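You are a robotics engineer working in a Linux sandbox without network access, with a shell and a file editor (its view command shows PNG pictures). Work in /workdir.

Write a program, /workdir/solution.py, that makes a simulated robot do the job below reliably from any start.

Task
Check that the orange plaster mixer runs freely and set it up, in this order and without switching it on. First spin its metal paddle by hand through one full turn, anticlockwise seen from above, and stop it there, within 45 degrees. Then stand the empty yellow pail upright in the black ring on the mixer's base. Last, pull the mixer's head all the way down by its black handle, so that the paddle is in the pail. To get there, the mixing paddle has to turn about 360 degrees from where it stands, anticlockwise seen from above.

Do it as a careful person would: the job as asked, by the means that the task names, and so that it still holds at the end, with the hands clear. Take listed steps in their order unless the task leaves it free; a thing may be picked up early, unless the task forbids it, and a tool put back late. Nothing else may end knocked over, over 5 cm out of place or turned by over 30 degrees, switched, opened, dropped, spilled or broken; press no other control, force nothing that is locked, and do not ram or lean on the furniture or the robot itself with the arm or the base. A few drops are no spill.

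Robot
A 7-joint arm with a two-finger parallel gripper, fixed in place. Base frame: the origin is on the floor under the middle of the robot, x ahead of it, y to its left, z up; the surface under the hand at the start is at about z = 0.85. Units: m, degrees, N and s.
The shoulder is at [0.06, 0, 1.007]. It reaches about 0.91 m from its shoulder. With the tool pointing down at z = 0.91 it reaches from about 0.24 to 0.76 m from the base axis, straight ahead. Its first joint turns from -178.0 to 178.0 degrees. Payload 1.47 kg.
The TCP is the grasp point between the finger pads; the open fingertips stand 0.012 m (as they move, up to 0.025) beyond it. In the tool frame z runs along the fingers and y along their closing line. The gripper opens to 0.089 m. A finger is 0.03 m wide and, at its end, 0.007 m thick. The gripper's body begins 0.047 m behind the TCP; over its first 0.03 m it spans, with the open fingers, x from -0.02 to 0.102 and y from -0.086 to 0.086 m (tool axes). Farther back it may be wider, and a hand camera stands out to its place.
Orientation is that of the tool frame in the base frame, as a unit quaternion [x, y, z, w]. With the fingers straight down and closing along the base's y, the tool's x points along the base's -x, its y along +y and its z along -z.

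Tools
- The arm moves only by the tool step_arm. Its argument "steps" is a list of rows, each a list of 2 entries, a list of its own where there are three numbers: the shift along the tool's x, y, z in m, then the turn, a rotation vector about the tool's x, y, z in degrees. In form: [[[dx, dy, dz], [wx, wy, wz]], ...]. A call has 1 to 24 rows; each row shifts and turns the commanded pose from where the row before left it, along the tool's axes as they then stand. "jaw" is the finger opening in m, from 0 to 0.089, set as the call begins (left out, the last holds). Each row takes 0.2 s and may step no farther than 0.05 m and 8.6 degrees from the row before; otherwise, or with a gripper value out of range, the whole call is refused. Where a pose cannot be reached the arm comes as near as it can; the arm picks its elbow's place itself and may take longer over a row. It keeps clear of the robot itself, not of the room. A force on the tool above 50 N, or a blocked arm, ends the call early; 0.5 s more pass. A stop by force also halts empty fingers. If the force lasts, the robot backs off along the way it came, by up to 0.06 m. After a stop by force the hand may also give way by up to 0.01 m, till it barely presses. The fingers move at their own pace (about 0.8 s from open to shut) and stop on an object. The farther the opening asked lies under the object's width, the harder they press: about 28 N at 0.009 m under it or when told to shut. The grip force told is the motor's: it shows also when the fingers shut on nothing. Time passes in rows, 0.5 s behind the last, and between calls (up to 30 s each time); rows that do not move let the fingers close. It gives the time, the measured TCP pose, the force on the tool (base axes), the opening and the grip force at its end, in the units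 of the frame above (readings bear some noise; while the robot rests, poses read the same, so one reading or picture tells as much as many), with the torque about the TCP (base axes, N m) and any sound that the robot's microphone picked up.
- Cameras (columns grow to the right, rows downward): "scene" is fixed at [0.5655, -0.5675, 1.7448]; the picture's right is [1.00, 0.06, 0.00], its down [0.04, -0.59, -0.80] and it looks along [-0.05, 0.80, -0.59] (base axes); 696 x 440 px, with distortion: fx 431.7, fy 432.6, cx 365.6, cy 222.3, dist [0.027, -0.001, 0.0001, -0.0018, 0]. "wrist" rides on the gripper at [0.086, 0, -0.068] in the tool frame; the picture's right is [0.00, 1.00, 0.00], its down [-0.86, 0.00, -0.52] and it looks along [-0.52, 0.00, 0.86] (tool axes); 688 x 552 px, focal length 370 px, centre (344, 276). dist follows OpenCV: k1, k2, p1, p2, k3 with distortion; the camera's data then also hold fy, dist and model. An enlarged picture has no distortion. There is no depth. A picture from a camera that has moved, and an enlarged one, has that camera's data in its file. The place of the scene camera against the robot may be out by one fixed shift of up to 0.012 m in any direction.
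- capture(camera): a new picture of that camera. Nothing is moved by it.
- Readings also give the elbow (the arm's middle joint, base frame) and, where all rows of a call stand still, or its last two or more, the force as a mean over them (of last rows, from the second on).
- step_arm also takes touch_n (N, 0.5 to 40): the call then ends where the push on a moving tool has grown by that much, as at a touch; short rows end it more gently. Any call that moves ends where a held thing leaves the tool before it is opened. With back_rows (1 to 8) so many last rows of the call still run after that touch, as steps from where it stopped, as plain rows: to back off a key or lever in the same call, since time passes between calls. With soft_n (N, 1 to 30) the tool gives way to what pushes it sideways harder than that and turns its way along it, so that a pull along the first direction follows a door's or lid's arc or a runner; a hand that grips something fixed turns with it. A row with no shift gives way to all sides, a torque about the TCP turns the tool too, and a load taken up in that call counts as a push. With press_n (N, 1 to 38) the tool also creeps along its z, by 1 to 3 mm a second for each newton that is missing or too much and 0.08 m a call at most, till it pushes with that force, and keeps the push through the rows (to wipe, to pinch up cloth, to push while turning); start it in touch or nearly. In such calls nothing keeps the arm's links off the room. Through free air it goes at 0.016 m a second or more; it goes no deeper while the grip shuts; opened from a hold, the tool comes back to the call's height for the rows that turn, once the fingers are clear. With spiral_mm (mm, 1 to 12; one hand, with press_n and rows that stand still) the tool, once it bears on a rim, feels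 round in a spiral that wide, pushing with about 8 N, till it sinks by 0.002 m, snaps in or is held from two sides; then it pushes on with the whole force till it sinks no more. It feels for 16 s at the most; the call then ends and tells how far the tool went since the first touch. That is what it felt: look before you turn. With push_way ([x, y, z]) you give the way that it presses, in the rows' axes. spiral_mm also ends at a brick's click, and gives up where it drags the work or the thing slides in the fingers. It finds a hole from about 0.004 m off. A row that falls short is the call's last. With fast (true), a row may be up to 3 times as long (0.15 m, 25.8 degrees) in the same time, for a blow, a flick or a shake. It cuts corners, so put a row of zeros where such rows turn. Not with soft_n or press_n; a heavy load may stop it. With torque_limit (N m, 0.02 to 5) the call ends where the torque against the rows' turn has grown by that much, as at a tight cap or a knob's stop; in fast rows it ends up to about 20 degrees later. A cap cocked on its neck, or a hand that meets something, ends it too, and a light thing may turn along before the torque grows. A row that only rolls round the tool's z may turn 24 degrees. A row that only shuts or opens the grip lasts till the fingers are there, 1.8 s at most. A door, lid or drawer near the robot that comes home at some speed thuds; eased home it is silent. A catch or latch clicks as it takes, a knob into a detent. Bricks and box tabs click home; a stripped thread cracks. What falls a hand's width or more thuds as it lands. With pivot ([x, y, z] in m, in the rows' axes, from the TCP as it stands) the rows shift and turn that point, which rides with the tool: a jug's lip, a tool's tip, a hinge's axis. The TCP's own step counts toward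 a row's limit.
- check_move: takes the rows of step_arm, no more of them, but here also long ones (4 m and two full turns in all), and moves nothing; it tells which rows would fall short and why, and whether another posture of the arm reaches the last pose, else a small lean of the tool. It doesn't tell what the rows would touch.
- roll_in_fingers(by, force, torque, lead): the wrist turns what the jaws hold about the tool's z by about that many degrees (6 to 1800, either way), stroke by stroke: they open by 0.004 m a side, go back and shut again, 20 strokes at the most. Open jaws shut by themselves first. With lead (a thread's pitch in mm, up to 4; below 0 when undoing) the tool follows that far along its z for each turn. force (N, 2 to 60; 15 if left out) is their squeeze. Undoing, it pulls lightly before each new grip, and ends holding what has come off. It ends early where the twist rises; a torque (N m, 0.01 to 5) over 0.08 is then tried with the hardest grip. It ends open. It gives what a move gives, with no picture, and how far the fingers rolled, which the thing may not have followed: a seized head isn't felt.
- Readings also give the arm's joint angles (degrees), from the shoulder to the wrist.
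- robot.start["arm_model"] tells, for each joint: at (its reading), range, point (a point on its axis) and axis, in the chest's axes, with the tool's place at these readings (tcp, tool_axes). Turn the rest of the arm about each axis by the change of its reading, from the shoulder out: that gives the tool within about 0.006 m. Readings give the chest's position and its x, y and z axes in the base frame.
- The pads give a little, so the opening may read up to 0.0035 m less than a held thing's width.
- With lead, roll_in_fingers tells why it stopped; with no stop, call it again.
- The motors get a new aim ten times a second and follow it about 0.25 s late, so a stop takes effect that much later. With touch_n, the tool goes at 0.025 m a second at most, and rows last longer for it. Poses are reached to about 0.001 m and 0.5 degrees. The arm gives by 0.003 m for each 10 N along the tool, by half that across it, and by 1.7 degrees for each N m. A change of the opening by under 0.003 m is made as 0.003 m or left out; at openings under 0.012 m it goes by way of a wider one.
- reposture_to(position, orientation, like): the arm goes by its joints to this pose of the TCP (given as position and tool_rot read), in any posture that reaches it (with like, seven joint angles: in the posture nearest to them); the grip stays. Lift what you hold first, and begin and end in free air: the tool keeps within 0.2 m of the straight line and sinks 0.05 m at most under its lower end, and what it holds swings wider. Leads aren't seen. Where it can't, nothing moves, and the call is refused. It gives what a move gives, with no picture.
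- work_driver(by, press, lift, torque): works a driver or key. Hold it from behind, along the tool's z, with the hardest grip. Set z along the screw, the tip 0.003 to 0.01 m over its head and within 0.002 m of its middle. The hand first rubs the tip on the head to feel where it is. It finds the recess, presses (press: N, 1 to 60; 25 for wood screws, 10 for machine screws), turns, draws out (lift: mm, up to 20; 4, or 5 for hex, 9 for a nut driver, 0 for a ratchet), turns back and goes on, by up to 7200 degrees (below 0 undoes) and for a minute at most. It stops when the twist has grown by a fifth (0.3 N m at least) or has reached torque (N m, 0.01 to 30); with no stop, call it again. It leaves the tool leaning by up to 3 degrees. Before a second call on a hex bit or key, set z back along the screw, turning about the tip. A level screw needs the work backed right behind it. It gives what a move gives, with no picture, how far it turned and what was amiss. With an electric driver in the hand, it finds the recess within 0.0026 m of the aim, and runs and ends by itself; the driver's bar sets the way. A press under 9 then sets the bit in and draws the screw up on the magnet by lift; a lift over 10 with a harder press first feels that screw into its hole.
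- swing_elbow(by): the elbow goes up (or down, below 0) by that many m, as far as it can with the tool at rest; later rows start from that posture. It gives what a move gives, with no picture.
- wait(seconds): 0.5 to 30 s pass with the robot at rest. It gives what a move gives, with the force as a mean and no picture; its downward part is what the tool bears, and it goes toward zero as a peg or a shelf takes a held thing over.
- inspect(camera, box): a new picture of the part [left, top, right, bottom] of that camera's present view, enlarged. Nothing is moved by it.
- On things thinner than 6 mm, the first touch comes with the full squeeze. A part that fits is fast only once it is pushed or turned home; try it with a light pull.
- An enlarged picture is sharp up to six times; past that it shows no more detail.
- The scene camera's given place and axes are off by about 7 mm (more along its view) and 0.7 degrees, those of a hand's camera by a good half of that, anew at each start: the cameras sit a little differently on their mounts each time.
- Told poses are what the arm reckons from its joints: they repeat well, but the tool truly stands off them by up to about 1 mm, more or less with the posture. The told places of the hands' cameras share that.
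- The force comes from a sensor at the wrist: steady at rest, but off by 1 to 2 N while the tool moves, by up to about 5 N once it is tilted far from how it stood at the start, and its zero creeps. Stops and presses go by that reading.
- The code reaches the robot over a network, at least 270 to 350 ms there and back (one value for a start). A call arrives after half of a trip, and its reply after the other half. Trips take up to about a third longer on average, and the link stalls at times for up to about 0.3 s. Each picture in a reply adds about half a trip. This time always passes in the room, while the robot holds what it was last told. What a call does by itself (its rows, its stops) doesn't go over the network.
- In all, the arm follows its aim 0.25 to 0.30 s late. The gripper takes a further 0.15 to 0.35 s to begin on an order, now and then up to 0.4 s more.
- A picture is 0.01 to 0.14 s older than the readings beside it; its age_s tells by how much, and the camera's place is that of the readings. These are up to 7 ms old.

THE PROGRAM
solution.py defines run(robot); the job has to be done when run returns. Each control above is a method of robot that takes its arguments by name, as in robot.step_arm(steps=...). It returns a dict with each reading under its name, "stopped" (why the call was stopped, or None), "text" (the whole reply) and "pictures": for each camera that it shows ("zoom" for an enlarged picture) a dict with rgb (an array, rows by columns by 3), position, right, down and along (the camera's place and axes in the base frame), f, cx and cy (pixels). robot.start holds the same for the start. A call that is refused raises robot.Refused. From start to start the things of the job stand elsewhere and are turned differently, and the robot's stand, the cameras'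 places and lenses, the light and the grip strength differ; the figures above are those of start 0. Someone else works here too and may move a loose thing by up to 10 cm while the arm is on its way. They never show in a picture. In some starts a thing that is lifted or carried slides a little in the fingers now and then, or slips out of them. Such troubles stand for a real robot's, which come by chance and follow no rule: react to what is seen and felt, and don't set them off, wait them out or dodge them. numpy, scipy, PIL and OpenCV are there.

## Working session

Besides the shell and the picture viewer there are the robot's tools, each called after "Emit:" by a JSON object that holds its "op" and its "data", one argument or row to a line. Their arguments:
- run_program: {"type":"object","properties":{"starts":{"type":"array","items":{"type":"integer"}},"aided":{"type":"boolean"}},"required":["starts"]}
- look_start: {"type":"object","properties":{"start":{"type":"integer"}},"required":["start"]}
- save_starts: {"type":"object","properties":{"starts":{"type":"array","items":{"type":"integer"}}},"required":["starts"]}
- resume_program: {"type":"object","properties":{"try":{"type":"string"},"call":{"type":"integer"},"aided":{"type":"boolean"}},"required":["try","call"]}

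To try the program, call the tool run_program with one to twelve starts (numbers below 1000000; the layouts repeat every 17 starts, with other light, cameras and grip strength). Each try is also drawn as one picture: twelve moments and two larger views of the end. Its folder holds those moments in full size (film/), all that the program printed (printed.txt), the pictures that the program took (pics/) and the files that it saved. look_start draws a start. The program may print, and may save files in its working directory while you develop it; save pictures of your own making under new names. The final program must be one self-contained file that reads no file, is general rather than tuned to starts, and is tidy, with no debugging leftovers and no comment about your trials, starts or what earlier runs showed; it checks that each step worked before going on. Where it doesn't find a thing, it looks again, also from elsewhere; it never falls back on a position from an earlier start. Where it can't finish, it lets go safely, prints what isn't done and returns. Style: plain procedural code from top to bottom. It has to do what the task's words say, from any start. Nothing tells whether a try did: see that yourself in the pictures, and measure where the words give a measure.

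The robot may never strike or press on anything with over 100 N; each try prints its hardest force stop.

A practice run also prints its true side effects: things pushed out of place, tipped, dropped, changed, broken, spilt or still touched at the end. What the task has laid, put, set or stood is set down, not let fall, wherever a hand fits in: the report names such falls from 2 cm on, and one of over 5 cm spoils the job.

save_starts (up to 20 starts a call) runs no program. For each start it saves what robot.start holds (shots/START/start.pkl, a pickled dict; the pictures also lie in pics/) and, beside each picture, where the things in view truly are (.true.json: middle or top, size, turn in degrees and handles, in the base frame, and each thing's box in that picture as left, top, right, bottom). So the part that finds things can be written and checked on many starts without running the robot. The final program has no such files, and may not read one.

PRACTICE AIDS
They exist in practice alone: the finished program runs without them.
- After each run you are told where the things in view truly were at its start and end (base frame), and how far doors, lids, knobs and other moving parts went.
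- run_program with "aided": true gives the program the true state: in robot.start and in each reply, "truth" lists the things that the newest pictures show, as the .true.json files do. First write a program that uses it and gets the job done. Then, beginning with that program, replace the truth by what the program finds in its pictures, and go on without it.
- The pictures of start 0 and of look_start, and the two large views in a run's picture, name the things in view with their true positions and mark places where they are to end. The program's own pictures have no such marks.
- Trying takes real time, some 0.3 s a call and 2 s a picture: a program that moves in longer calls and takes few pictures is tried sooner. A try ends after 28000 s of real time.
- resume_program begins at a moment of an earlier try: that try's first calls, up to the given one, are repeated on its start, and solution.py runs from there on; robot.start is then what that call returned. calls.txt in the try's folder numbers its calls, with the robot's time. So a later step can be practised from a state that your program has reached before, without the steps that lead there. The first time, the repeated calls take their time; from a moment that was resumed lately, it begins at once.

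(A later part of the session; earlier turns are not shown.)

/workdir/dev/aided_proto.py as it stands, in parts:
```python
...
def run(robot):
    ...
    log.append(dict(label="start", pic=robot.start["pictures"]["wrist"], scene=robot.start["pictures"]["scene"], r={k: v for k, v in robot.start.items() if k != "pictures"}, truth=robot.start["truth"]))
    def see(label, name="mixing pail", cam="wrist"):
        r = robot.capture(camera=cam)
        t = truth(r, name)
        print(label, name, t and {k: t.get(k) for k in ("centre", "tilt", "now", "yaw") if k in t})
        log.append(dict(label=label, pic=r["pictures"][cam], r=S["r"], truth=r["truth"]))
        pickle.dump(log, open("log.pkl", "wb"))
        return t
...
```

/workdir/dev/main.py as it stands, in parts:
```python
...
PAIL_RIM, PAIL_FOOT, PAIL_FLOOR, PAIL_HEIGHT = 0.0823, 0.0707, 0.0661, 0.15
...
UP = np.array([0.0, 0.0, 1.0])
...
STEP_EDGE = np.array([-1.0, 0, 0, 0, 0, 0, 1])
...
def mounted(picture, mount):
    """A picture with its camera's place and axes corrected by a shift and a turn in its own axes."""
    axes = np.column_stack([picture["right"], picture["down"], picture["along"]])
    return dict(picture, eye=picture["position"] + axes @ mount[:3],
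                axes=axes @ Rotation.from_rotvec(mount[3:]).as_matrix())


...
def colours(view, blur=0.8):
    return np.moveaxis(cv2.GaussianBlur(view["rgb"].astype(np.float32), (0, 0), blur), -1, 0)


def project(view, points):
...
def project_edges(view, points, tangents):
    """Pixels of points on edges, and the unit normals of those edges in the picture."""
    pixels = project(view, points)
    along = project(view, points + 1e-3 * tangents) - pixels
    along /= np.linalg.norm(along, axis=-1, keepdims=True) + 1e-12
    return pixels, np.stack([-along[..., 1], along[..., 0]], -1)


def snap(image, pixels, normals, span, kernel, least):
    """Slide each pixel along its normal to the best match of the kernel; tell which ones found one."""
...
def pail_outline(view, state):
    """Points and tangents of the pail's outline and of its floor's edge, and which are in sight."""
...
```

```bash
cd /workdir; cut -c1-210 runs/009_start4/trace.txt; echo; grep -n -v "push_wing\|wing_angle" runs/009_start0/trace.txt | cut -c1-200
```

```text
   move survey_mixer<<module> 1.2 True [-0.3825 -0.294   0.3594] [52, -38, -26, 100, -18, 114, -156] [0.0, 0.0, 0.0] 0.089 0.0  
   swing 5.9  [-2.097e-01 -1.000e-04  2.501e-01] [58, -53, 7, 152, -13, 39, 26] [-0.7, -0.4, 0.6] 0.089 0.1  
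   move survey_mixer<<module> 8.4 True [-0.1197  0.0696  0.1797] [19, -26, 52, 134, -30, 38, 78] [-0.1, 0.3, 0.2] 0.089 0.1  
   move survey_mixer<<module> 11.9 True [-0.0956  0.0303  0.1712] [100, -21, -43, 132, 10, 35, -44] [-0.6, -1.2, 0.6] 0.089 0.1  
   move survey_mixer<<module> 15.1 True [-0.1146 -0.1155  0.2842] [107, -72, -66, 141, 16, 22, -77] [-0.8, -2.7, 1.9] 0.089 0.1  
CAL [0.4032 0.474  0.8696] 46.5 [ 0.2  0.  -0.4] [ -0.3   7.  -10.5  -1.9   3.9   6.4]
   jaw 19.8 0.0 [-0.1134 -0.114   0.2846] [107, -72, -66, 141, 16, 22, -77] [-0.8, -2.6, 1.8] 0.0 18.5  
   move wing_angle<wing_angle 20.9 True [-0.0866 -0.0962  0.2857] [114, -70, -67, 139, 17, 18, -78] [-0.6, -2.9, 1.9] 0.0 19.1  
   move wing_angle<wing_angle 23.4 True [-0.123  -0.0402  0.2853] [114, -55, -47, 160, 29, -36, -61] [-0.5, -1.9, 1.9] 0.0 19.5  
WING 88.0 90.0
   move push_wing<spin_paddle 25.2 True [-0.1044 -0.0391  0.2918] [117, -50, -49, 157, 28, -39, -59] [-0.7, -1.9, 1.5] 0.0 19.1  
   move push_wing<spin_paddle 31.2 True [ 0.0116 -0.0338  0.2911] [140, -54, -75, 134, 11, -21, -61] [-0.6, -2.3, 1.8] 0.0 18.5  
   move push_wing<spin_paddle 32.5 True [-0.0413 -0.0612  0.2965] [124, -57, -66, 144, 11, -18, -60] [-0.8, -2.1, 1.7] 0.0 19.2  
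   move wing_angle<wing_angle 34.1 True [-0.0869 -0.0968  0.2857] [115, -74, -68, 139, 7, 17, -71] [-0.6, -3.1, 2.2] 0.0 19.1  
   move wing_angle<wing_angle 36.4 True [-0.1231 -0.0406  0.2851] [109, -51, -46, 161, 21, -34, -51] [-0.9, -1.6, 1.7] 0.0 19.1  
WING 160.0 160.6
   move push_wing<spin_paddle 38.4 True [-0.104   0.034   0.2921] [118, -27, -39, 153, 36, -50, -41] [-1.2, -1.5, 1.8] 0.0 19.2  
   move push_wing<spin_paddle 45.1 True [-0.0392 -0.0385  0.2917] [123, -37, -66, 146, 4, -34, -37] [-0.8, -1.9, 1.4] 0.0 19.1  
   move push_wing<spin_paddle 46.5 True [-0.0962 -0.0563  0.2964] [105, -44, -51, 156, 5, -30, -37] [-0.8, -1.8, 1.5] 0.0 19.4  
   move wing_angle<wing_angle 48.3 True [-0.0861 -0.0966  0.2855] [118, -80, -70, 138, -12, 18, -56] [-1.0, -2.7, 1.9] 0.0 18.6  
   move wing_angle<wing_angle 50.6 True [-0.1223 -0.0402  0.2854] [101, -45, -46, 162, 5, -33, -35] [-0.8, -1.9, 1.5] 0.0 18.5  
WING 75.0 76.80000000000001
   move push_wing<spin_paddle 52.4 True [-0.1046 -0.0312  0.2923] [103, -37, -44, 159, 9, -38, -32] [-0.8, -1.7, 1.4] 0.0 18.5  
   move push_wing<spin_paddle 58.2 True [ 0.0117 -0.0337  0.2912] [138, -47, -82, 134, -16, -22, -33] [-0.5, -2.7, 1.7] 0.0 19.1  
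   move push_wing<spin_paddle 59.7 True [-0.0417 -0.0615  0.2965] [122, -52, -72, 143, -19, -19, -32] [-0.9, -2.3, 1.6] 0.0 19.3  
   move wing_angle<wing_angle 61.3 True [-0.0859 -0.0967  0.2849] [120, -85, -71, 138, -26, 20, -46] [-0.9, -2.8, 2.1] 0.0 19.2  
   move wing_angle<wing_angle 63.6 True [-0.1238 -0.0406  0.2857] [93, -40, -45, 162, -11, -33, -19] [-1.0, -2.0, 1.8] 0.0 18.7  
WING 158.0 158.39999999999998
   move push_wing<spin_paddle 65.6 True [-0.1041  0.0348  0.2922] [85, -22, -14, 156, 23, -43, -21] [-1.0, -1.7, 1.6] 0.0 19.0  
   move push_wing<spin_paddle 72.3 True [-0.04   -0.0378  0.2909] [96, -13, -56, 143, -34, -42, 14] [-1.2, -1.7, 1.3] 0.0 19.3  
   move push_wing<spin_paddle 73.7 True [-0.098  -0.0552  0.2967] [84, -28, -46, 154, -34, -36, 6] [-0.7, -2.0, 1.5] 0.0 18.7  
   move wing_angle<wing_angle 75.5 True [-0.086  -0.0964  0.2859] [127, -102, -69, 134, -56, 32, -26] [-0.8, -2.7, 2.1] 0.0 18.9  
   move wing_angle<wing_angle 78.2 True [-0.123  -0.04    0.2844] [76, -30, -38, 160, -33, -38, 6] [-0.9, -2.1, 1.7] 0.0 19.5  
WING 75.0 76.69999999999999
   move push_wing<spin_paddle 80.0 True [-0.1042 -0.0319  0.2921] [72, -25, -29, 158, -22, -39, 4] [-1.0, -1.7, 1.7] 0.0 19.1  
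   move push_wing<spin_paddle 84.2 True [-0.0305 -0.0434  0.292 ] [79, -4, -46, 138, -46, -48, 29] [-1.0, -1.9, 1.6] 0.0 19.2  
   move push_wing<spin_paddle 85.5 True [-0.0878 -0.0622  0.2967] [76, -20, -46, 148, -51, -42, 23] [-1.0, -1.6, 1.4] 0.0 19.2  
   move wing_angle<wing_angle 87.2 True [-0.0858 -0.0962  0.2852] [58, 23, -53, 112, -78, -95, 55] [-0.7, -2.9, 2.0] 0.0 18.9  
   move wing_angle<wing_angle 89.6 True [-0.1234 -0.0401  0.2857] [63, -25, -30, 158, -43, -42, 18] [-1.6, -1.9, 2.1] 0.0 18.2  
WING 89.0 91.10000000000002
   move spin_paddle<<module> 92.0 True [-0.1075 -0.1187  0.288 ] [51, 19, -48, 113, -82, -95, 54] [-0.9, -2.8, 2.1] 0.0 19.1  
   move spin_paddle<<module> 94.2 True [-0.1887 -0.041   0.2501] [60, -15, -28, 115, -144, -56, 110] [-0.6, -1.6, 1.2] 0.0605 0.0  
SPOT [-0.162  0.287 -0.02 ] 0.63
   move inspect_pail<search_pail 98.8 True [-0.205   0.2483  0.2294] [-30, -25, 90, 90, -139, -62, 150] [-0.8, -1.2, 0.5] 0.0605 0.0  
SPOT [-0.159  0.266 -0.02 ] 0.95
PAIL see_pail<inspect_pail [-162.7  265.   -19.7] lean 0.3 ('err', array([ 0.7,  0.7, -0.1]), 0)
   move grip_pail<place_pail 101.7 True [-0.2184  0.3215  0.1678] [-33, -20, 116, 92, -159, -44, 166] [-1.0, -1.4, 0.8] 0.0605 0.1  
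SPOT [-0.167  0.269 -0.02 ] 0.65
PAIL see_pail<grip_pail [-162.5  265.2  -19.8] lean 0.5 ('err', array([ 0.4,  0.9, -0.2]), 0)
   move grip_pail<place_pail 105.6 True [-0.2195  0.3223  0.1132] [-33, -21, 116, 100, -155, -36, 162] [-0.8, -1.2, 0.7] 0.0605 0.0  
   jaw 109.1 0.0 [-0.22    0.3224  0.1135] [-32, -21, 116, 101, -155, -36, 162] [-0.4, -1.2, 0.8] 0.009 25.3  
PAIL held_pail<grip_pail [-160.4  269.3  -14.3] lean 2.2 ('err', array([-1.3, -0.8,  3.3]), 2)
   move carry<bring_to_ring 111.7 True [-0.215   0.3206  0.1542] [-33, -23, 111, 94, -148, -45, 158] [-0.4, -0.6, -1.0] 0.008 25.7  
PAIL held_pail<carry [-158.8  270.5   23.2] lean 0.7 ('err', array([-1.3, -0.8,  3.9]), 1)
   move carry<bring_to_ring 114.2 True [-0.2159  0.2502  0.1526] [-17, -19, 88, 107, -144, -44, 145] [-0.9, -1.0, -0.7] 0.008 26.1  
PAIL none held_pail<carry ([0.149, 0.495, 0.963], 1)
   move let_go<place_pail 117.4 False [-0.2156  0.2507  0.1323] [-17, -19, 89, 110, -143, -41, 143] [-0.4, -1.9, 0.7] 0.0083 26.3 stopped in row 8: the force on the tool changed by as much as was asked; the com
   jaw 120.5 0.04 [-0.2154  0.2502  0.1313] [-17, -18, 89, 110, -142, -40, 142] [-0.9, -1.1, 0.7] 0.0397 0.3  
   move place_pail<<module> 121.8 True [-0.216   0.25    0.1906] [-16, -20, 85, 101, -144, -50, 146] [-0.8, -1.0, 0.5] 0.0397 0.1  
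   move inspect_pail<place_pail 123.3 True [-0.1975  0.1536  0.2297] [-14, -17, 69, 101, -145, -60, 140] [-0.5, -0.7, 0.7] 0.0595 0.1  
SPOT [-0.171  0.206 -0.02 ] 0.95
PAIL see_pail<inspect_pail [-160.3  187.7   -8.7] lean 9.6 ('err', array([ 0.4,  0.6, -1.1]), 10)
   move grip_pail<place_pail 126.8 True [-0.2271  0.2546  0.1682] [-6, -16, 90, 104, -172, -41, 170] [-0.8, -0.7, 0.4] 0.0595 0.0  ["out of reach, approached as far as the arm can: row 4 (row 4: the arm would m
SPOT [-0.173  0.201  0.   ] 0.74
PAIL see_pail<grip_pail [-159.9  187.1   -8. ] lean 10.0 ('err', array([ 0.4,  0.4, -0.5]), 10)
   move grip_pail<place_pail 128.7 False [-0.2267  0.2546  0.1675] [-6, -16, 90, 104, -172, -41, 170] [-0.8, -0.9, 0.6] 0.0595 0.1  ["out of reach, approached as far as the arm can: row 1 (row 1: the arm would 
   jaw 131.6 0.04 [-0.2268  0.2545  0.1675] [-6, -16, 90, 104, -172, -41, 170] [-0.7, -1.1, 0.7] 0.0397 0.1  
   move place_pail<<module> 132.7 True [-0.2268  0.2545  0.1897] [-6, -16, 89, 101, -171, -45, 169] [-0.7, -1.0, 0.5] 0.0397 0.0  
   move inspect_pail<place_pail 134.4 True [-0.2099  0.1582  0.2297] [5, -12, 57, 102, -154, -56, 149] [-0.6, -1.0, 0.6] 0.0595 0.0  
SPOT [-0.17   0.206 -0.02 ] 0.95
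PAIL see_pail<inspect_pail [-160.   187.7   -8.5] lean 9.6 ('err', array([ 0.5,  0.8, -1. ]), 10)
   move grip_pail<place_pail 137.2 False [-0.2268  0.2522  0.1703] [-6, -16, 90, 104, -172, -42, 170] [-0.6, -1.1, 0.7] 0.0595 0.1  ["out of reach, approached as far as the arm can: row 4 (row 4: the arm would 
   jaw 140.2 0.04 [-0.2269  0.2522  0.1703] [-6, -16, 90, 104, -172, -42, 170] [-0.6, -1.0, 0.8] 0.0397 0.0  
   move <module><_run_code 144.4 True [-0.2698  0.2321  0.2356] [19, -19, 64, 102, -170, -52, 168] [-0.7, -1.0, 0.5] 0.0397 0.0  

1:   move survey_mixer<<module> 1.5 True [-0.3301  0.0072  0.359 ] [97, -41, -43, 90, -31, 118, -134] [0.1, 0.2, -0.3] 0.0887 0.0  
2:   swing 5.6  [-0.2106 -0.0007  0.2498] [17, -36, -8, 143, -21, 29, 23] [0.6, -0.4, 0.5] 0.0887 0.1  
3:   move survey_mixer<<module> 8.6 True [-0.1195  0.0709  0.1799] [-9, -6, 31, 123, -54, 43, 87] [0.4, 0.2, 0.9] 0.0887 0.1  
4:   move survey_mixer<<module> 12.1 True [-0.0957  0.0295  0.1704] [44, -1, -42, 116, 34, 43, -64] [0.7, 0.2, -0.2] 0.0887 0.1  
5:   move survey_mixer<<module> 15.8 True [-0.1143 -0.1148  0.2847] [64, -35, -78, 121, 65, 46, -111] [2.6, 0.4, 0.6] 0.0887 0.1  
6:CAL [0.7214 0.0498 0.8694] -0.5 [ 1.4 -0.2 -0.6] [ -1.3  -5.2  10.8  -3.7  -4.6 -11.3]
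7:   jaw 20.1 0.0 [-0.1206 -0.1207  0.2853] [64, -35, -78, 121, 65, 46, -111] [2.8, 0.3, 0.5] 0.0 21.8  
10:WING 90.0 90.0
16:WING 160.0 159.0
22:WING 77.0 77.39999999999998
28:WING 158.0 156.89999999999998
34:WING 76.0 75.69999999999999
40:WING 94.0 93.39999999999998
41:   move spin_paddle<<module> 90.2 True [-0.1062 -0.1188  0.2872] [-36, 0, 5, 117, 91, 77, -117] [2.5, 0.6, 0.2] 0.0 21.3  
42:   move spin_paddle<<module> 92.3 True [-0.1902 -0.0402  0.2506] [-34, -25, 18, 128, 54, 58, -78] [0.9, 0.3, 0.4] 0.0595 0.1  
43:SPOT [-0.193  0.308 -0.02 ] 0.82
44:   move inspect_pail<search_pail 95.5 True [-0.2332  0.2682  0.2298] [-38, -29, 62, 118, 43, 50, -32] [0.9, 0.0, 0.2] 0.0595 0.1  
45:SPOT [-0.192  0.284 -0.02 ] 0.93
46:PAIL see_pail<inspect_pail [-196.   281.1  -20.3] lean 0.1 ('err', array([ 1.8, -0.2, -0.9]), 0)
47:   move grip_pail<place_pail 97.7 True [-0.2524  0.337   0.1682] [-41, -29, 78, 122, 46, 34, -34] [0.8, -0.1, 0.2] 0.0595 0.0  
48:SPOT [-0.202  0.281 -0.02 ] 0.45
49:PAIL see_pail<grip_pail [-195.9  281.1  -19.1] lean 0.3 ('err', array([ 1.6, -0. ,  0.3]), 0)
50:   move grip_pail<place_pail 101.5 True [-0.2536  0.3387  0.1129] [-47, -26, 89, 127, 49, 24, -36] [0.9, 0.5, 0.2] 0.0595 0.2  
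51:   jaw 105.2 0.0 [-0.2534  0.3384  0.113 ] [-47, -26, 89, 127, 49, 24, -36] [1.2, 0.1, 0.5] 0.0095 27.4  
52:PAIL none held_pail<grip_pail ([0.528, 0.338, 0.927], 1)
53:   move let_go<place_pail 107.3 False [-0.2532  0.3385  0.113 ] [-47, -26, 89, 127, 49, 24, -36] [1.0, 0.2, 1.2] 0.0095 28.1 stopped in row 3: the force on the tool changed by as much as was asked;
54:   jaw 110.3 0.04 [-0.2532  0.3386  0.113 ] [-47, -26, 89, 127, 49, 24, -36] [1.2, 0.1, 0.7] 0.0394 0.1  
55:   move place_pail<<module> 111.7 True [-0.2537  0.3391  0.19  ] [-39, -29, 75, 120, 42, 37, -31] [1.1, 0.4, 0.1] 0.0401 0.0  
56:   move inspect_pail<place_pail 113.1 True [-0.2364  0.2415  0.2296] [-33, -30, 55, 121, 43, 50, -35] [0.7, 0.4, 0.1] 0.0595 0.0  
57:SPOT [-0.19   0.288 -0.02 ] 1.0
58:PAIL see_pail<inspect_pail [-195.   287.   -20.4] lean 0.1 ('err', array([ 1.9, -0.4, -1. ]), 0)
59:   move grip_pail<place_pail 115.7 True [-0.2507  0.3433  0.1675] [-42, -27, 80, 121, 43, 33, -31] [0.7, 0.5, 0.1] 0.0598 0.0  
60:SPOT [-0.201  0.287 -0.02 ] 0.45
61:PAIL see_pail<grip_pail [-194.7  287.   -19.1] lean 0.3 ('err', array([ 1.9, -0.2,  0.3]), 0)
62:   move grip_pail<place_pail 119.5 True [-0.2517  0.3429  0.1135] [-49, -25, 91, 126, 47, 24, -34] [0.9, 0.1, 0.5] 0.0595 0.0  
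63:   jaw 122.5 0.0 [-0.2517  0.3429  0.1135] [-49, -25, 91, 126, 47, 24, -34] [1.0, 0.0, 0.5] 0.0085 28.0  
64:PAIL none held_pail<grip_pail ([0.531, 0.343, 0.927], 2)
65:   move let_go<place_pail 124.6 False [-0.2514  0.3432  0.1134] [-49, -25, 91, 126, 46, 24, -34] [0.5, -0.2, 1.5] 0.0085 28.0 stopped in row 3: the force on the tool changed by as much as was asked
66:   jaw 127.5 0.04 [-0.2515  0.3432  0.1133] [-49, -25, 91, 126, 47, 23, -34] [1.3, -0.2, 0.7] 0.0394 0.1  
67:   move place_pail<<module> 128.9 True [-0.2512  0.3427  0.1906] [-40, -28, 76, 119, 41, 36, -30] [1.1, 0.2, -0.1] 0.0394 0.0  
68:   move inspect_pail<place_pail 130.5 True [-0.2348  0.2465  0.2294] [-34, -29, 56, 120, 42, 50, -34] [0.9, 0.4, -0.2] 0.0595 0.0  
69:SPOT [-0.189  0.292 -0.02 ] 1.0
70:PAIL see_pail<inspect_pail [-192.8  292.1  -20.5] lean 0.1 ('err', array([ 2.2, -0.4, -1.1]), 0)
71:   move grip_pail<place_pail 133.1 True [-0.2489  0.3483  0.1667] [-44, -26, 82, 121, 42, 32, -30] [0.4, 0.8, 0.6] 0.0595 0.0  
72:SPOT [-0.199  0.292 -0.02 ] 0.45
73:PAIL see_pail<grip_pail [-192.7  292.4  -19.4] lean 0.3 ('err', array([2. , 0.1, 0. ]), 0)
74:   move grip_pail<place_pail 136.8 True [-0.2493  0.3483  0.1136] [-51, -24, 94, 125, 44, 22, -33] [0.9, 0.5, 0.3] 0.0595 0.0  
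75:   jaw 140.1 0.0 [-0.2494  0.3484  0.1135] [-51, -23, 94, 125, 44, 23, -33] [0.7, -0.1, 0.2] 0.0061 27.1  
76:PAIL none held_pail<grip_pail ([0.533, 0.35, 0.927], 2)
77:   move let_go<place_pail 142.2 False [-0.2487  0.349   0.1133] [-51, -24, 94, 125, 44, 23, -32] [0.8, 0.1, 0.4] 0.0061 27.4 stopped in row 3: the force on the tool changed by as much as was asked;
78:   jaw 145.1 0.04 [-0.2488  0.3489  0.1133] [-51, -23, 94, 125, 44, 23, -32] [0.8, 0.1, 0.4] 0.0401 0.0  
79:   move place_pail<<module> 146.4 True [-0.2498  0.3491  0.1904] [-41, -26, 78, 118, 38, 35, -28] [1.0, 0.4, 0.9] 0.0401 0.1  
80:   move inspect_pail<place_pail 147.8 True [-0.2323  0.2521  0.2296] [-33, -27, 57, 120, 40, 48, -32] [0.4, 0.7, 0.3] 0.0598 0.0  
81:SPOT [-0.186  0.298 -0.02 ] 1.0
82:PAIL see_pail<inspect_pail [-189.5  298.5  -20.3] lean 0.1 ('err', array([ 1.5,  0. , -0.9]), 0)
83:   move grip_pail<place_pail 150.4 True [-0.2453  0.3548  0.1675] [-46, -24, 85, 119, 38, 31, -27] [0.2, 0.4, 0.4] 0.0598 0.0  
84:SPOT [-0.196  0.298 -0.02 ] 0.45
85:PAIL see_pail<grip_pail [-189.4  298.6  -19.1] lean 0.3 ('err', array([1.3, 0.3, 0.3]), 0)
86:   move grip_pail<place_pail 154.2 True [-0.2458  0.355   0.1144] [-54, -22, 97, 124, 41, 23, -30] [0.8, 0.0, 0.5] 0.0598 0.1  
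87:   jaw 157.3 0.0 [-0.2459  0.3549  0.1142] [-54, -22, 97, 124, 41, 23, -30] [0.9, -0.4, 0.4] 0.0027 25.2  
88:   jaw 160.2 0.04 [-0.246   0.3549  0.1142] [-54, -22, 97, 124, 41, 22, -30] [0.8, -0.2, 0.4] 0.0401 0.1  
89:   move place_pail<<module> 161.4 True [-0.246   0.3552  0.1897] [-43, -25, 81, 117, 37, 34, -27] [0.9, 0.1, 0.6] 0.0401 0.1  
90:   move inspect_pail<place_pail 163.0 True [-0.2287  0.2569  0.2295] [-34, -26, 58, 119, 39, 48, -31] [0.7, -0.2, 0.7] 0.0598 0.0  
91:SPOT [-0.183  0.304 -0.02 ] 1.0
92:PAIL see_pail<inspect_pail [-186.8  304.4  -20. ] lean 0.1 ('err', array([ 1.3, -0.1, -0.6]), 0)
93:   move grip_pail<place_pail 165.4 True [-0.2435  0.3614  0.1676] [-48, -23, 88, 118, 36, 31, -25] [0.9, 0.1, 0.1] 0.0598 0.1  
94:SPOT [-0.193  0.304 -0.02 ] 0.45
95:PAIL see_pail<grip_pail [-186.8  304.6  -19.2] lean 0.3 ('err', array([0.9, 0.4, 0.2]), 0)
96:   move grip_pail<place_pail 169.1 True [-0.2427  0.3604  0.1141] [-56, -22, 100, 123, 40, 21, -29] [1.0, 0.3, 0.5] 0.0598 0.0  
97:   jaw 172.7 0.0 [-0.2425  0.3609  0.1142] [-56, -22, 100, 123, 40, 21, -29] [1.0, -0.4, 0.4] 0.0051 26.4  
98:PAIL held_pail<grip_pail [-186.7  309.   -15.7] lean 1.4 ('err', array([-1.5,  0.5,  3.7]), 0)
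99:   move carry<bring_to_ring 174.9 True [-0.2398  0.3609  0.1539] [-51, -22, 92, 119, 36, 29, -26] [0.9, 0.3, -1.1] 0.0027 25.4  
100:   jaw 177.8 0.04 [-0.2401  0.361   0.1542] [-51, -22, 91, 119, 36, 29, -26] [0.9, 0.4, 0.4] 0.0401 0.0  
101:   move place_pail<<module> 178.9 True [-0.2393  0.3613  0.1902] [-48, -23, 85, 115, 35, 35, -25] [0.8, 0.3, 0.6] 0.0401 0.0  
102:   move inspect_pail<place_pail 180.9 True [-0.2238  0.2641  0.2302] [-35, -24, 60, 117, 36, 47, -29] [0.7, 0.0, 0.5] 0.0598 0.0  
103:SPOT [-0.183  0.304 -0.02 ] 1.0
104:PAIL see_pail<inspect_pail [-183.2  304.   -20.1] lean 0.1 ('err', array([ 1.9, -0.5, -0.7]), 0)
105:   move grip_pail<place_pail 183.3 True [-0.2394  0.3606  0.1682] [-49, -22, 88, 118, 34, 31, -24] [0.8, 0.4, 0.3] 0.0598 0.1  
106:SPOT [-0.189  0.304 -0.02 ] 0.45
107:PAIL see_pail<grip_pail [-183.1  304.4  -19.6] lean 0.3 ('err', array([ 1.7,  0.2, -0.2]), 0)
108:   move grip_pail<place_pail 187.2 True [-0.2395  0.3608  0.1132] [-58, -21, 101, 123, 38, 21, -28] [0.8, 0.1, 0.3] 0.0598 0.1  
109:   jaw 190.5 0.0 [-0.2396  0.3608  0.1133] [-58, -21, 101, 123, 38, 21, -28] [0.9, -0.2, 0.4] 0.0061 27.4  
110:PAIL held_pail<grip_pail [-183.2  308.8  -16. ] lean 1.5 ('err', array([-1.1,  0.4,  3.3]), 0)
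111:   move carry<bring_to_ring 192.6 True [-0.236   0.3607  0.1537] [-53, -20, 93, 118, 34, 29, -25] [1.2, 0.1, -0.9] 0.0061 27.1  
112:PAIL held_pail<carry [-182.5  309.    23. ] lean 0.3 ('err', array([-0.8,  0.4,  3.4]), 1)
113:   move carry<bring_to_ring 195.3 True [-0.236   0.2531  0.1544] [-28, -22, 60, 131, 42, 32, -41] [0.8, 0.2, -1.2] 0.0044 26.1  
114:PAIL held_pail<carry [-182.7  203.3   22. ] lean 1.3 ('err', array([-1.1,  1.1,  3.4]), 2)
115:   move carry<bring_to_ring 199.7 True [-0.0525  0.0526  0.1537] [-42, 13, 51, 109, 13, 35, -50] [0.9, 0.5, -1.3] 0.0044 26.2  
116:PAIL held_pail<carry [-1.4  0.3 22. ] lean 0.4 ('err', array([-1.6,  0.9,  4.4]), 2)
117:   move carry<bring_to_ring 201.7 True [-0.0524  0.0531  0.1488] [-41, 13, 50, 110, 12, 34, -49] [0.5, 0.2, -1.0] 0.0044 26.1  
118:PAIL held_pail<carry [ 0.2  0.5 17.4] lean 0.0 ('err', array([-1.4,  1.3,  3.8]), 1)
119:   move carry<bring_to_ring 204.4 False [-0.0523  0.0528  0.1362] [-40, 14, 50, 111, 12, 32, -49] [-0.7, 0.8, 0.8] 0.0041 26.0 stopped in row 6: the force on the tool changed by as much as was ask
120:PAIL held_pail<carry [0.6 0.3 5.3] lean 0.3 ('err', array([-1.3,  1.3,  3.7]), 1)
121:   jaw 208.1 0.04 [-0.0514  0.0525  0.1357] [-40, 14, 50, 111, 12, 31, -49] [0.7, 0.0, 0.4] 0.0401 0.0  
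122:   move place_pail<<module> 209.4 True [-0.0518  0.0524  0.1898] [-41, 10, 50, 105, 13, 40, -48] [0.5, -0.1, 0.6] 0.0401 0.0  
123:   move inspect_pail<place_pail 211.2 True [-0.1099 -0.0049  0.2055] [-42, -17, 47, 131, 49, 17, -43] [0.9, 0.3, 0.5] 0.0598 0.1  
124:SPOT [-0.    -0.005  0.   ] 1.0
125:PAIL see_pail<inspect_pail [ 2.  -1.2 -0.1] lean 0.5 ('err', array([ 0.8, -0.1, -0.7]), 0)
126:   move lower_head<<module> 214.5 True [-0.2306 -0.0007  0.2697] [-19, -43, 23, 142, 22, 34, -9] [1.0, 0.2, 0.5] 0.0547 0.1  
127:   swing 217.6  [-2.506e-01 -3.000e-04  4.605e-01] [3, -39, 5, 115, -4, 52, 99] [0.7, -0.1, 0.7] 0.0547 0.0  
128:   move lower_head<<module> 219.1 True [-1.814e-01 -1.000e-04  5.305e-01] [1, -20, 6, 89, -5, 59, 98] [0.5, 0.0, 0.8] 0.0547 0.0  
129:HANDLE 0.47350000000000003
130:   move lower_head<<module> 224.1 True [-1.106e-01 -2.000e-04  4.734e-01] [0, -13, 6, 93, -6, 48, 99] [0.5, -0.2, 0.9] 0.0547 0.0  
131:   jaw 227.2 0.0 [-1.100e-01 -2.000e-04  4.745e-01] [0, -13, 6, 93, -6, 48, 98] [5.2, 0.1, 2.6] 0.0197 28.1  
132:   move lower_head<<module> 231.9 False [-0.1097  0.      0.2645] [-5, -16, 10, 132, -12, 11, 106] [5.7, -3.3, 11.1] 0.0197 27.9  
133:   move lower_head<<module> 235.3 False [-0.1097  0.      0.2344] [-7, -15, 11, 135, -14, 6, 108] [0.7, -0.5, 1.2] 0.0197 28.1 stopped in row 13: the force on the tool changed by as much as was as
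134:   jaw 238.1 0.055 [-0.1097  0.0003  0.2342] [-8, -15, 12, 135, -14, 6, 108] [0.5, -0.2, 0.8] 0.0551 0.0  
135:   move lower_head<<module> 239.8 True [-1.821e-01  1.000e-04  2.893e-01] [0, -32, 6, 140, -6, 20, 102] [0.5, -0.5, 0.5] 0.0551 0.2  
136:HANDLE 0.23319757136559818
```

```bash
cd /workdir/dev; cat > ov.py <<'EOF'
import sys,pickle,glob; from main import *
from PIL import Image
np.set_printoptions(precision=1,suppress=True,linewidth=170)
def tr(e,name): return next((t for t in (e['truth'] or []) if t['name']==name),None)
def load(pat):
    return {d.split('/')[-2]:pickle.load(open(d,'rb')) for d in sorted(glob.glob('../runs/'+pat+'/log.pkl'))}
def draw(view,pail,gain=1.0):
    im=(view['rgb']*gain).clip(0,255).astype(np.uint8)
    st=np.r_[pail[0]+PAIL_HEIGHT*pail[1],np.cross(UP,pail[1])[:2]]
    P,T,s=pail_outline(view,st)
    for p in project(view,P[s][::2]): cv2.circle(im,(int(round(p[0]*16)),int(round(p[1]*16))),12,(0,0,255),-1,cv2.LINE_AA,4)
    return im
if __name__=='__main__':
    ims=[]
    for k,L in load('009*').items():
        H=[e for e in L if e['label'].startswith('held')]
        bad=[e for e in H if e['pail'] is None][:1]; good=[e for e in H if e['pail'] is not None][:1]
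        for e in (bad or H[-1:])+good:
            v=mounted(e['pic'],e['mount']); ims.append(draw(v,e['pail'] or e['guess'],1.6)[60:,250:])
            print(k,e['pail'] is not None)
    Image.fromarray(np.vstack([np.hstack(ims[0::2]),np.hstack(ims[1::2])])).resize((1708,1279),Image.LANCZOS).save('../pics/a.png')
EOF
python3 ov.py; grep -v "push_wing\|wing_angle" ../runs/009_start11/trace.txt | cut -c1-170 | tail -42
```

```text
009_start0 False
009_start0 True
009_start11 True
009_start11 True
009_start4 False
009_start4 True
WING 93.0 92.89999999999998
   move spin_paddle<<module> 90.6 True [-0.1071 -0.1184  0.288 ] [69, -104, -66, 130, -38, 44, -41] [-0.9, 0.2, 1.0] 0.0 20.4  
   move spin_paddle<<module> 93.5 True [-0.1895 -0.0397  0.2506] [52, -75, -48, 140, -33, 59, -19] [-0.4, 0.4, 0.3] 0.0605 0.1  
SPOT [-0.13  0.27 -0.02] 0.68
   move inspect_pail<search_pail 97.4 True [-0.1709  0.2293  0.229 ] [73, -36, -36, 133, -25, 47, 9] [-0.5, 0.4, 0.2] 0.0605 0.1  
SPOT [-0.118  0.252 -0.02 ] 0.95
PAIL see_pail<inspect_pail [-117.6  249.8  -20. ] lean 0.1 ('err', array([ 1. ,  0.1, -0.3]), 0)
   move grip_pail<place_pail 100.5 True [-0.1746  0.3065  0.1689] [75, -23, -35, 138, -29, 28, 13] [-0.5, 0.5, 0.2] 0.0605 0.0  
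SPOT [-0.058  0.244 -0.02 ] 0.6
PAIL see_pail<grip_pail [-55.3 242.4 -19.9] lean 0.6 ('err', array([-0.3,  0.7, -0.2]), 0)
   move grip_pail<place_pail 103.5 True [-0.1134  0.299   0.1663] [82, -15, -48, 131, -20, 24, 1] [-0.6, 0.7, 0.3] 0.0605 0.0  
SPOT [-0.061  0.242 -0.02 ] 0.55
PAIL see_pail<grip_pail [-55.3 242.  -19.9] lean 0.2 ('err', array([ 0.3,  0.3, -0.2]), 0)
   move grip_pail<place_pail 107.2 True [-0.1116  0.298   0.1129] [86, -9, -53, 136, -13, 14, -4] [-0.5, 0.6, 0.4] 0.0605 0.0  
   jaw 110.5 0.0 [-0.1119  0.2981  0.1131] [86, -9, -53, 136, -13, 15, -4] [-0.2, 0.5, 0.4] 0.0101 28.4  
PAIL held_pail<grip_pail [-52.  244.9 -17.6] lean 1.7 ('err', array([-0.2,  0.3,  0.1]), 1)
   move carry<bring_to_ring 112.9 True [-0.1081  0.2971  0.1561] [85, -14, -51, 131, -13, 24, -4] [-0.5, 0.4, -1.4] 0.0101 28.0  
PAIL held_pail<carry [-52.1 246.1  23. ] lean 0.2 ('err', array([-0.1,  0.1,  0.7]), 1)
   move carry<bring_to_ring 115.8 True [-0.1253  0.2513  0.1566] [78, -24, -48, 137, -23, 26, -1] [-0.5, 0.4, -1.4] 0.0101 28.0  
PAIL held_pail<carry [-69.2 200.2  23.5] lean 0.2 ('err', array([0.7, 0.2, 0.2]), 1)
   move carry<bring_to_ring 119.5 True [-0.0568  0.0522  0.1571] [75, -36, -68, 131, -24, 36, -28] [-0.5, 0.6, -1.5] 0.0101 27.5  
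PAIL held_pail<carry [ 0.1 -0.4 24.2] lean 0.4 ('err', array([ 0.8,  0.3, -0. ]), 1)
   move carry<bring_to_ring 121.2 True [-0.0571  0.0515  0.1513] [76, -37, -69, 132, -24, 35, -28] [-0.6, 0.5, -1.0] 0.0101 27.8  
PAIL held_pail<carry [-0.2  0.8 17.4] lean 0.3 ('err', array([0.5, 0.8, 0.2]), 0)
   move carry<bring_to_ring 124.2 False [-0.0562  0.0517  0.1331] [77, -36, -72, 134, -24, 31, -29] [-0.9, 0.1, 0.3] 0.0101 27.9 stopped in row 7: the force on the tool c
PAIL held_pail<carry [ 1.5  0.5 -0.1] lean 0.4 ('err', array([ 0.7,  0.7, -0.4]), 0)
   jaw 127.9 0.04 [-0.0561  0.0512  0.1327] [77, -36, -72, 133, -24, 32, -29] [-0.7, 0.5, 0.3] 0.0403 0.1  
   move place_pail<<module> 129.2 True [-0.0567  0.0509  0.1908] [74, -37, -64, 127, -22, 41, -28] [-0.5, 0.6, 0.4] 0.0403 0.1  
   move inspect_pail<place_pail 131.1 True [-0.1107 -0.0049  0.2046] [32, -40, -36, 151, -33, 18, 11] [-0.9, 0.8, 0.1] 0.0605 0.1  
SPOT [-0.005  0.     0.   ] 1.0
PAIL see_pail<inspect_pail [1.  0.9 0.2] lean 0.1 ('err', array([ 0.7,  0. , -0.1]), 0)
   move lower_head<<module> 133.4 True [-2.294e-01 -1.000e-04  2.705e-01] [23, -66, -14, 152, -28, 50, 22] [-1.0, 0.8, 0.4] 0.0551 0.0  
   swing 135.8  [-2.497e-01  3.000e-04  4.605e-01] [-1, -56, 0, 122, 1, 62, 90] [-0.9, 0.4, 0.3] 0.0551 0.0  
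   move lower_head<<module> 138.1 True [-0.1832  0.0006  0.5309] [-1, -38, 0, 102, 1, 64, 89] [-1.2, 0.6, 0.6] 0.0551 0.1  
HANDLE 0.47450000000000003
   move lower_head<<module> 143.2 True [-1.113e-01 -2.000e-04  4.742e-01] [-2, -31, 1, 108, 1, 51, 89] [-0.9, 0.6, 0.6] 0.0551 0.0  
   jaw 146.4 0.0 [-1.105e-01 -1.000e-04  4.750e-01] [-2, -31, 1, 108, 1, 51, 89] [2.4, 0.0, 3.1] 0.0194 27.9  
   move lower_head<<module> 151.1 False [-1.107e-01  2.000e-04  2.638e-01] [-2, -38, 2, 149, 4, 16, 87] [3.5, -4.6, 10.9] 0.0194 27.8  
   move lower_head<<module> 154.4 False [-1.103e-01  2.000e-04  2.350e-01] [-2, -37, 2, 153, 4, 11, 86] [0.1, 0.3, 1.8] 0.0194 27.6 stopped in row 12: the force on the to
   jaw 158.2 0.055 [-0.1094 -0.0003  0.2342] [-2, -37, 2, 153, 4, 11, 86] [-1.1, 0.5, 0.5] 0.0551 0.0  
   move lower_head<<module> 159.7 True [-0.182   0.0007  0.2899] [-3, -56, 3, 152, 5, 31, 87] [-1.0, 0.5, 0.6] 0.0551 0.0  
HANDLE 0.23315992007434985
```

View /workdir/pics/a.png

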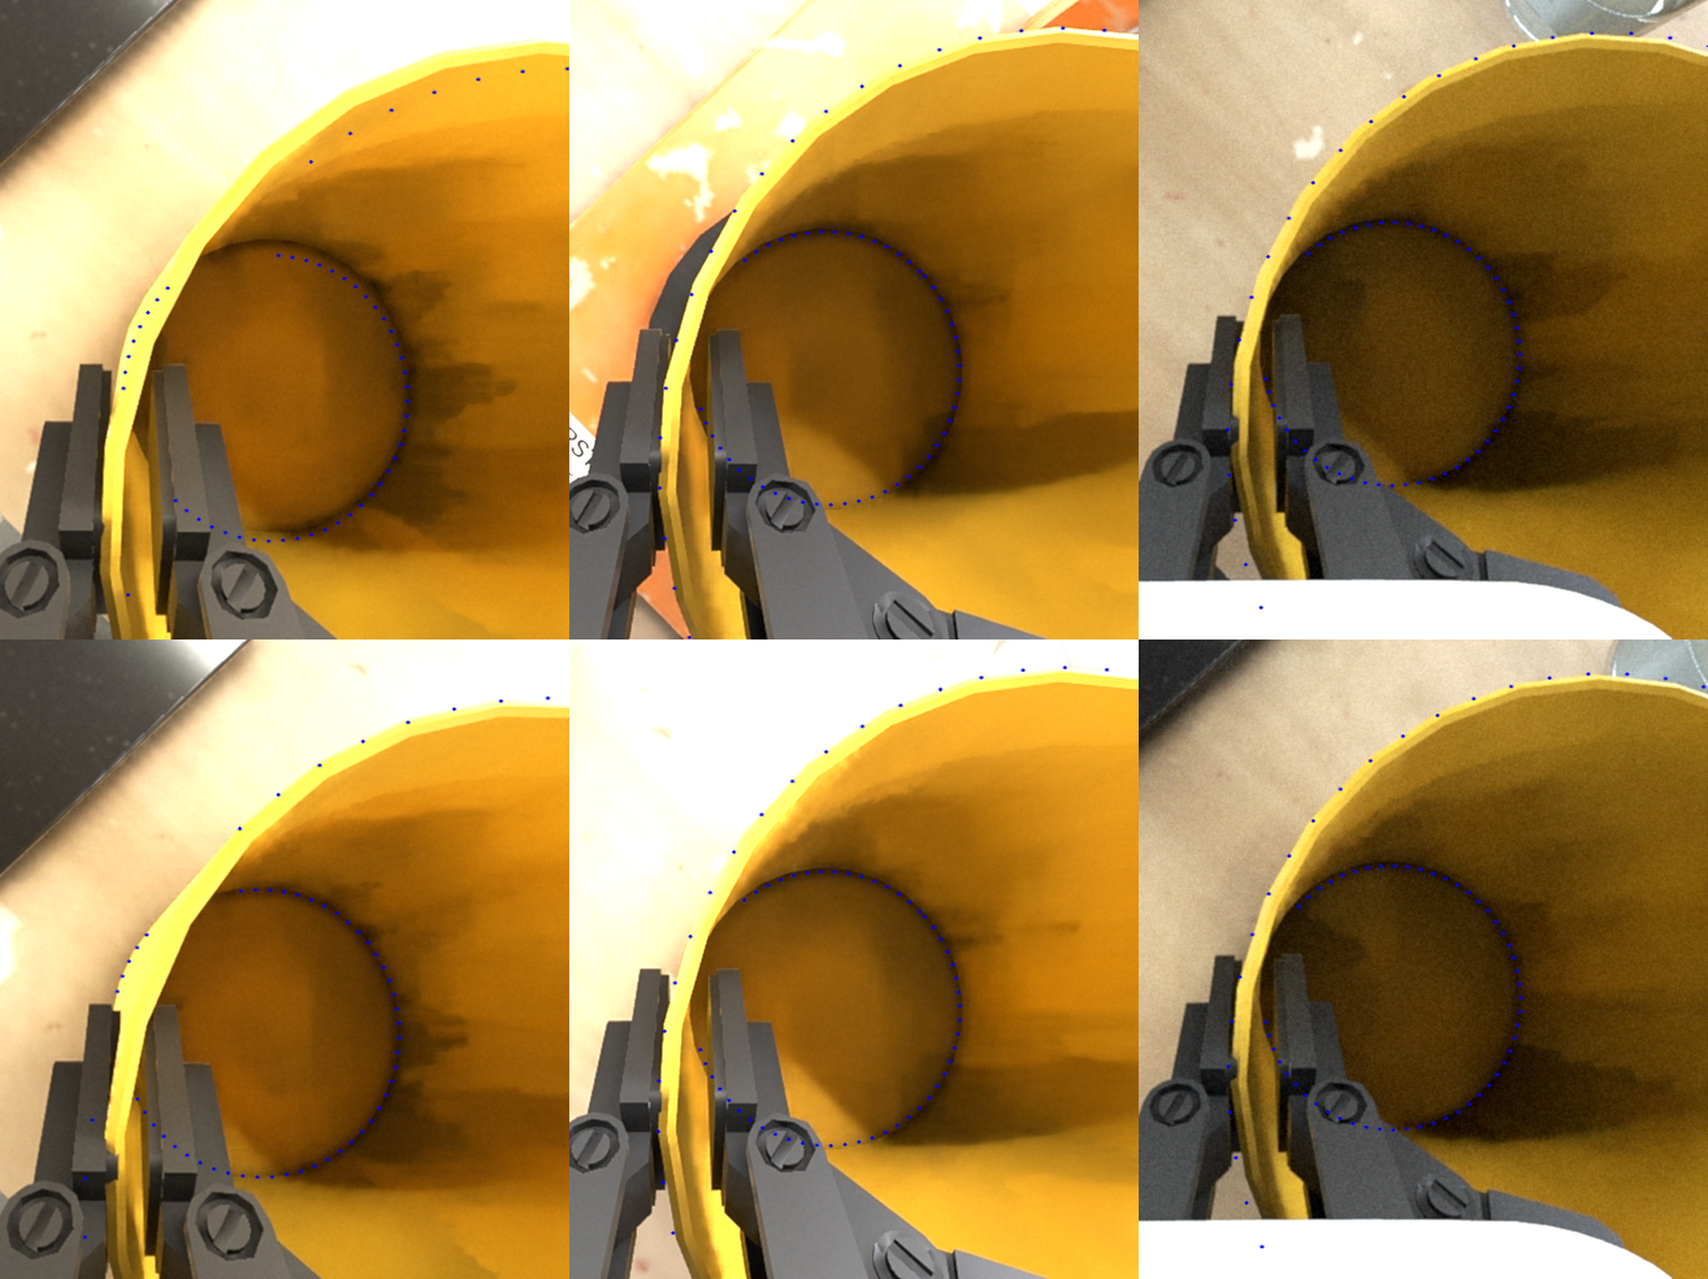

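```bash
cd /workdir/dev; cat > ov2.py <<'EOF'
from ov import *
import matplotlib; matplotlib.use('Agg'); import matplotlib.pyplot as plt
fig,ax=plt.subplots(3,1,figsize=(16,11))
A=np.radians(np.arange(0,360,1.0)); E=np.stack([np.cos(A),np.sin(A),0*A],1)
for a,(k,L) in zip(ax,load('009*').items()):
    for e in L:
        t=tr(e,'mixing pail')
        if e.get('pail') is None or not t or t['tilt']>0: continue
        v=mounted(e['pic'],e['mount']); c=np.array(t['centre'])+0.075*UP
        r,g,b=colours(v,1.0); px,n=project_edges(v,c+0.082*E,-np.cross(UP,E))
        q,ok=snap(2*g-r-b,px,n,14,STEP_EDGE,15)
        d=np.c_[(q-[v['cx'],v['cy']])/v['f'],np.ones(len(q))]@v['axes'].T
        P=v['eye']+d*((c[2]-v['eye'][2])/d[:,2:])-c
        a.plot(np.degrees(A)[ok],np.linalg.norm(P,axis=1)[ok]*1e3,'.',label=e['label'],ms=3)
    a.set_ylim(78,87); a.set_title(k); a.legend(fontsize=6); a.grid()
plt.tight_layout(); plt.savefig('../pics/a.png')
EOF
python3 ov2.py
```

```text
Traceback (most recent call last):
  File "/workdir/dev/ov2.py", line 2, in <module>
    import matplotlib; matplotlib.use('Agg'); import matplotlib.pyplot as plt
    ^^^^^^^^^^^^^^^^^
ModuleNotFoundError: No module named 'matplotlib'
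```

View /workdir/pics/a.png

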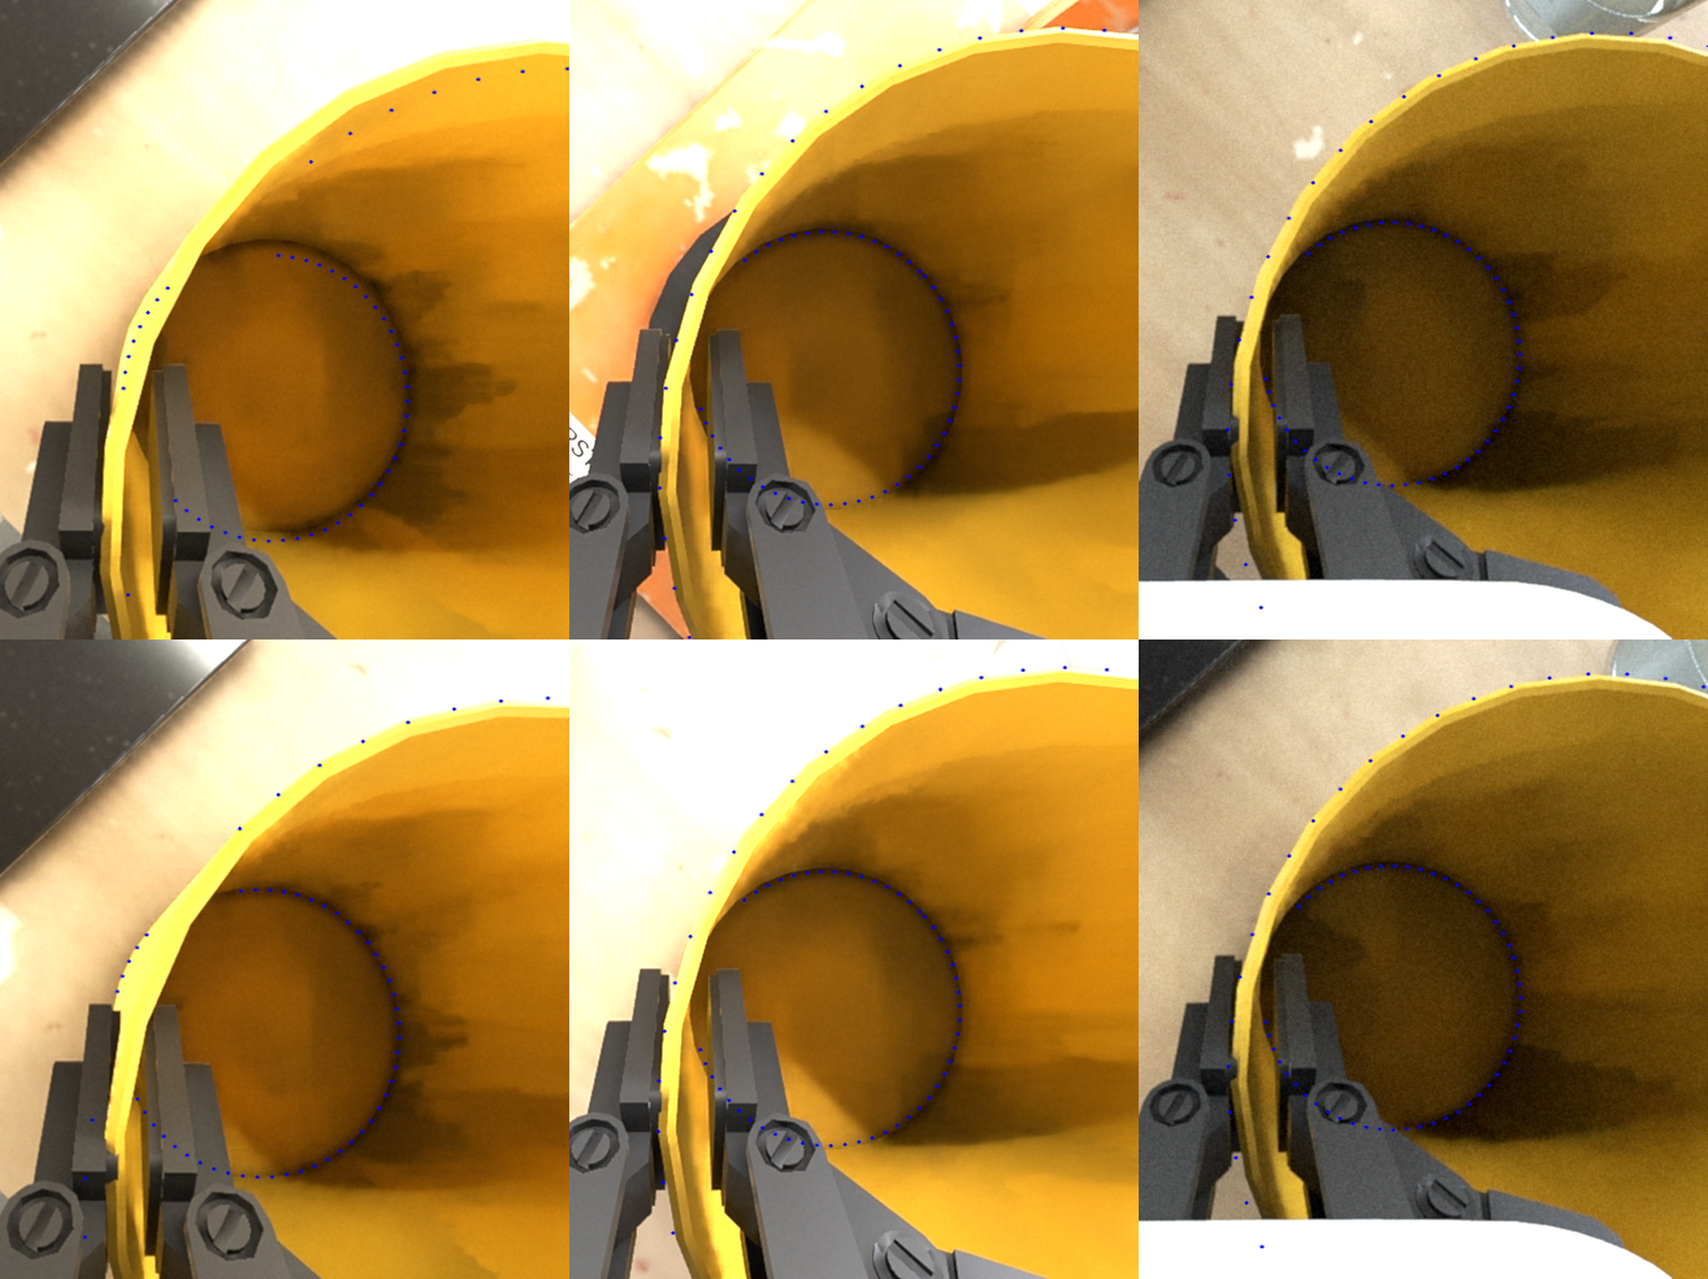

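```bash
cd /workdir/dev; cat > ov2.py <<'EOF'
from ov import *
A=np.radians(np.arange(0,360,0.25)); E=np.stack([np.cos(A),np.sin(A),0*A],1); rs=np.arange(0.090,0.074,-0.0002)
rows=[]
for k,L in load('009*').items():
    seen=set()
    for e in L:
        t=tr(e,'mixing pail')
        if 'pail' not in e or not t or t['tilt']>(1 if 'held' in e['label'] else 0) or (e['label'],t['tilt']) in seen: continue
        seen.add((e['label'],t['tilt']))
        v=mounted(e['pic'],e['mount']); c=np.array(t['centre'])+0.075*UP
        px=project(v,c+rs[:,None,None]*E).astype(np.float32)
        im=cv2.remap(v['rgb'],px[...,0],px[...,1],cv2.INTER_CUBIC)
        im[int(round((0.090-0.0823)/0.0002)),::6]=(0,0,255); cv2.putText(im,k+e['label']+str(t['tilt']),(0,12),0,0.45,(255,0,255)); im[-1]=255
        rows.append(im)
Image.fromarray(np.vstack(rows)).save('../pics/a.png')
EOF
python3 ov2.py
```

```text
(no output)
```

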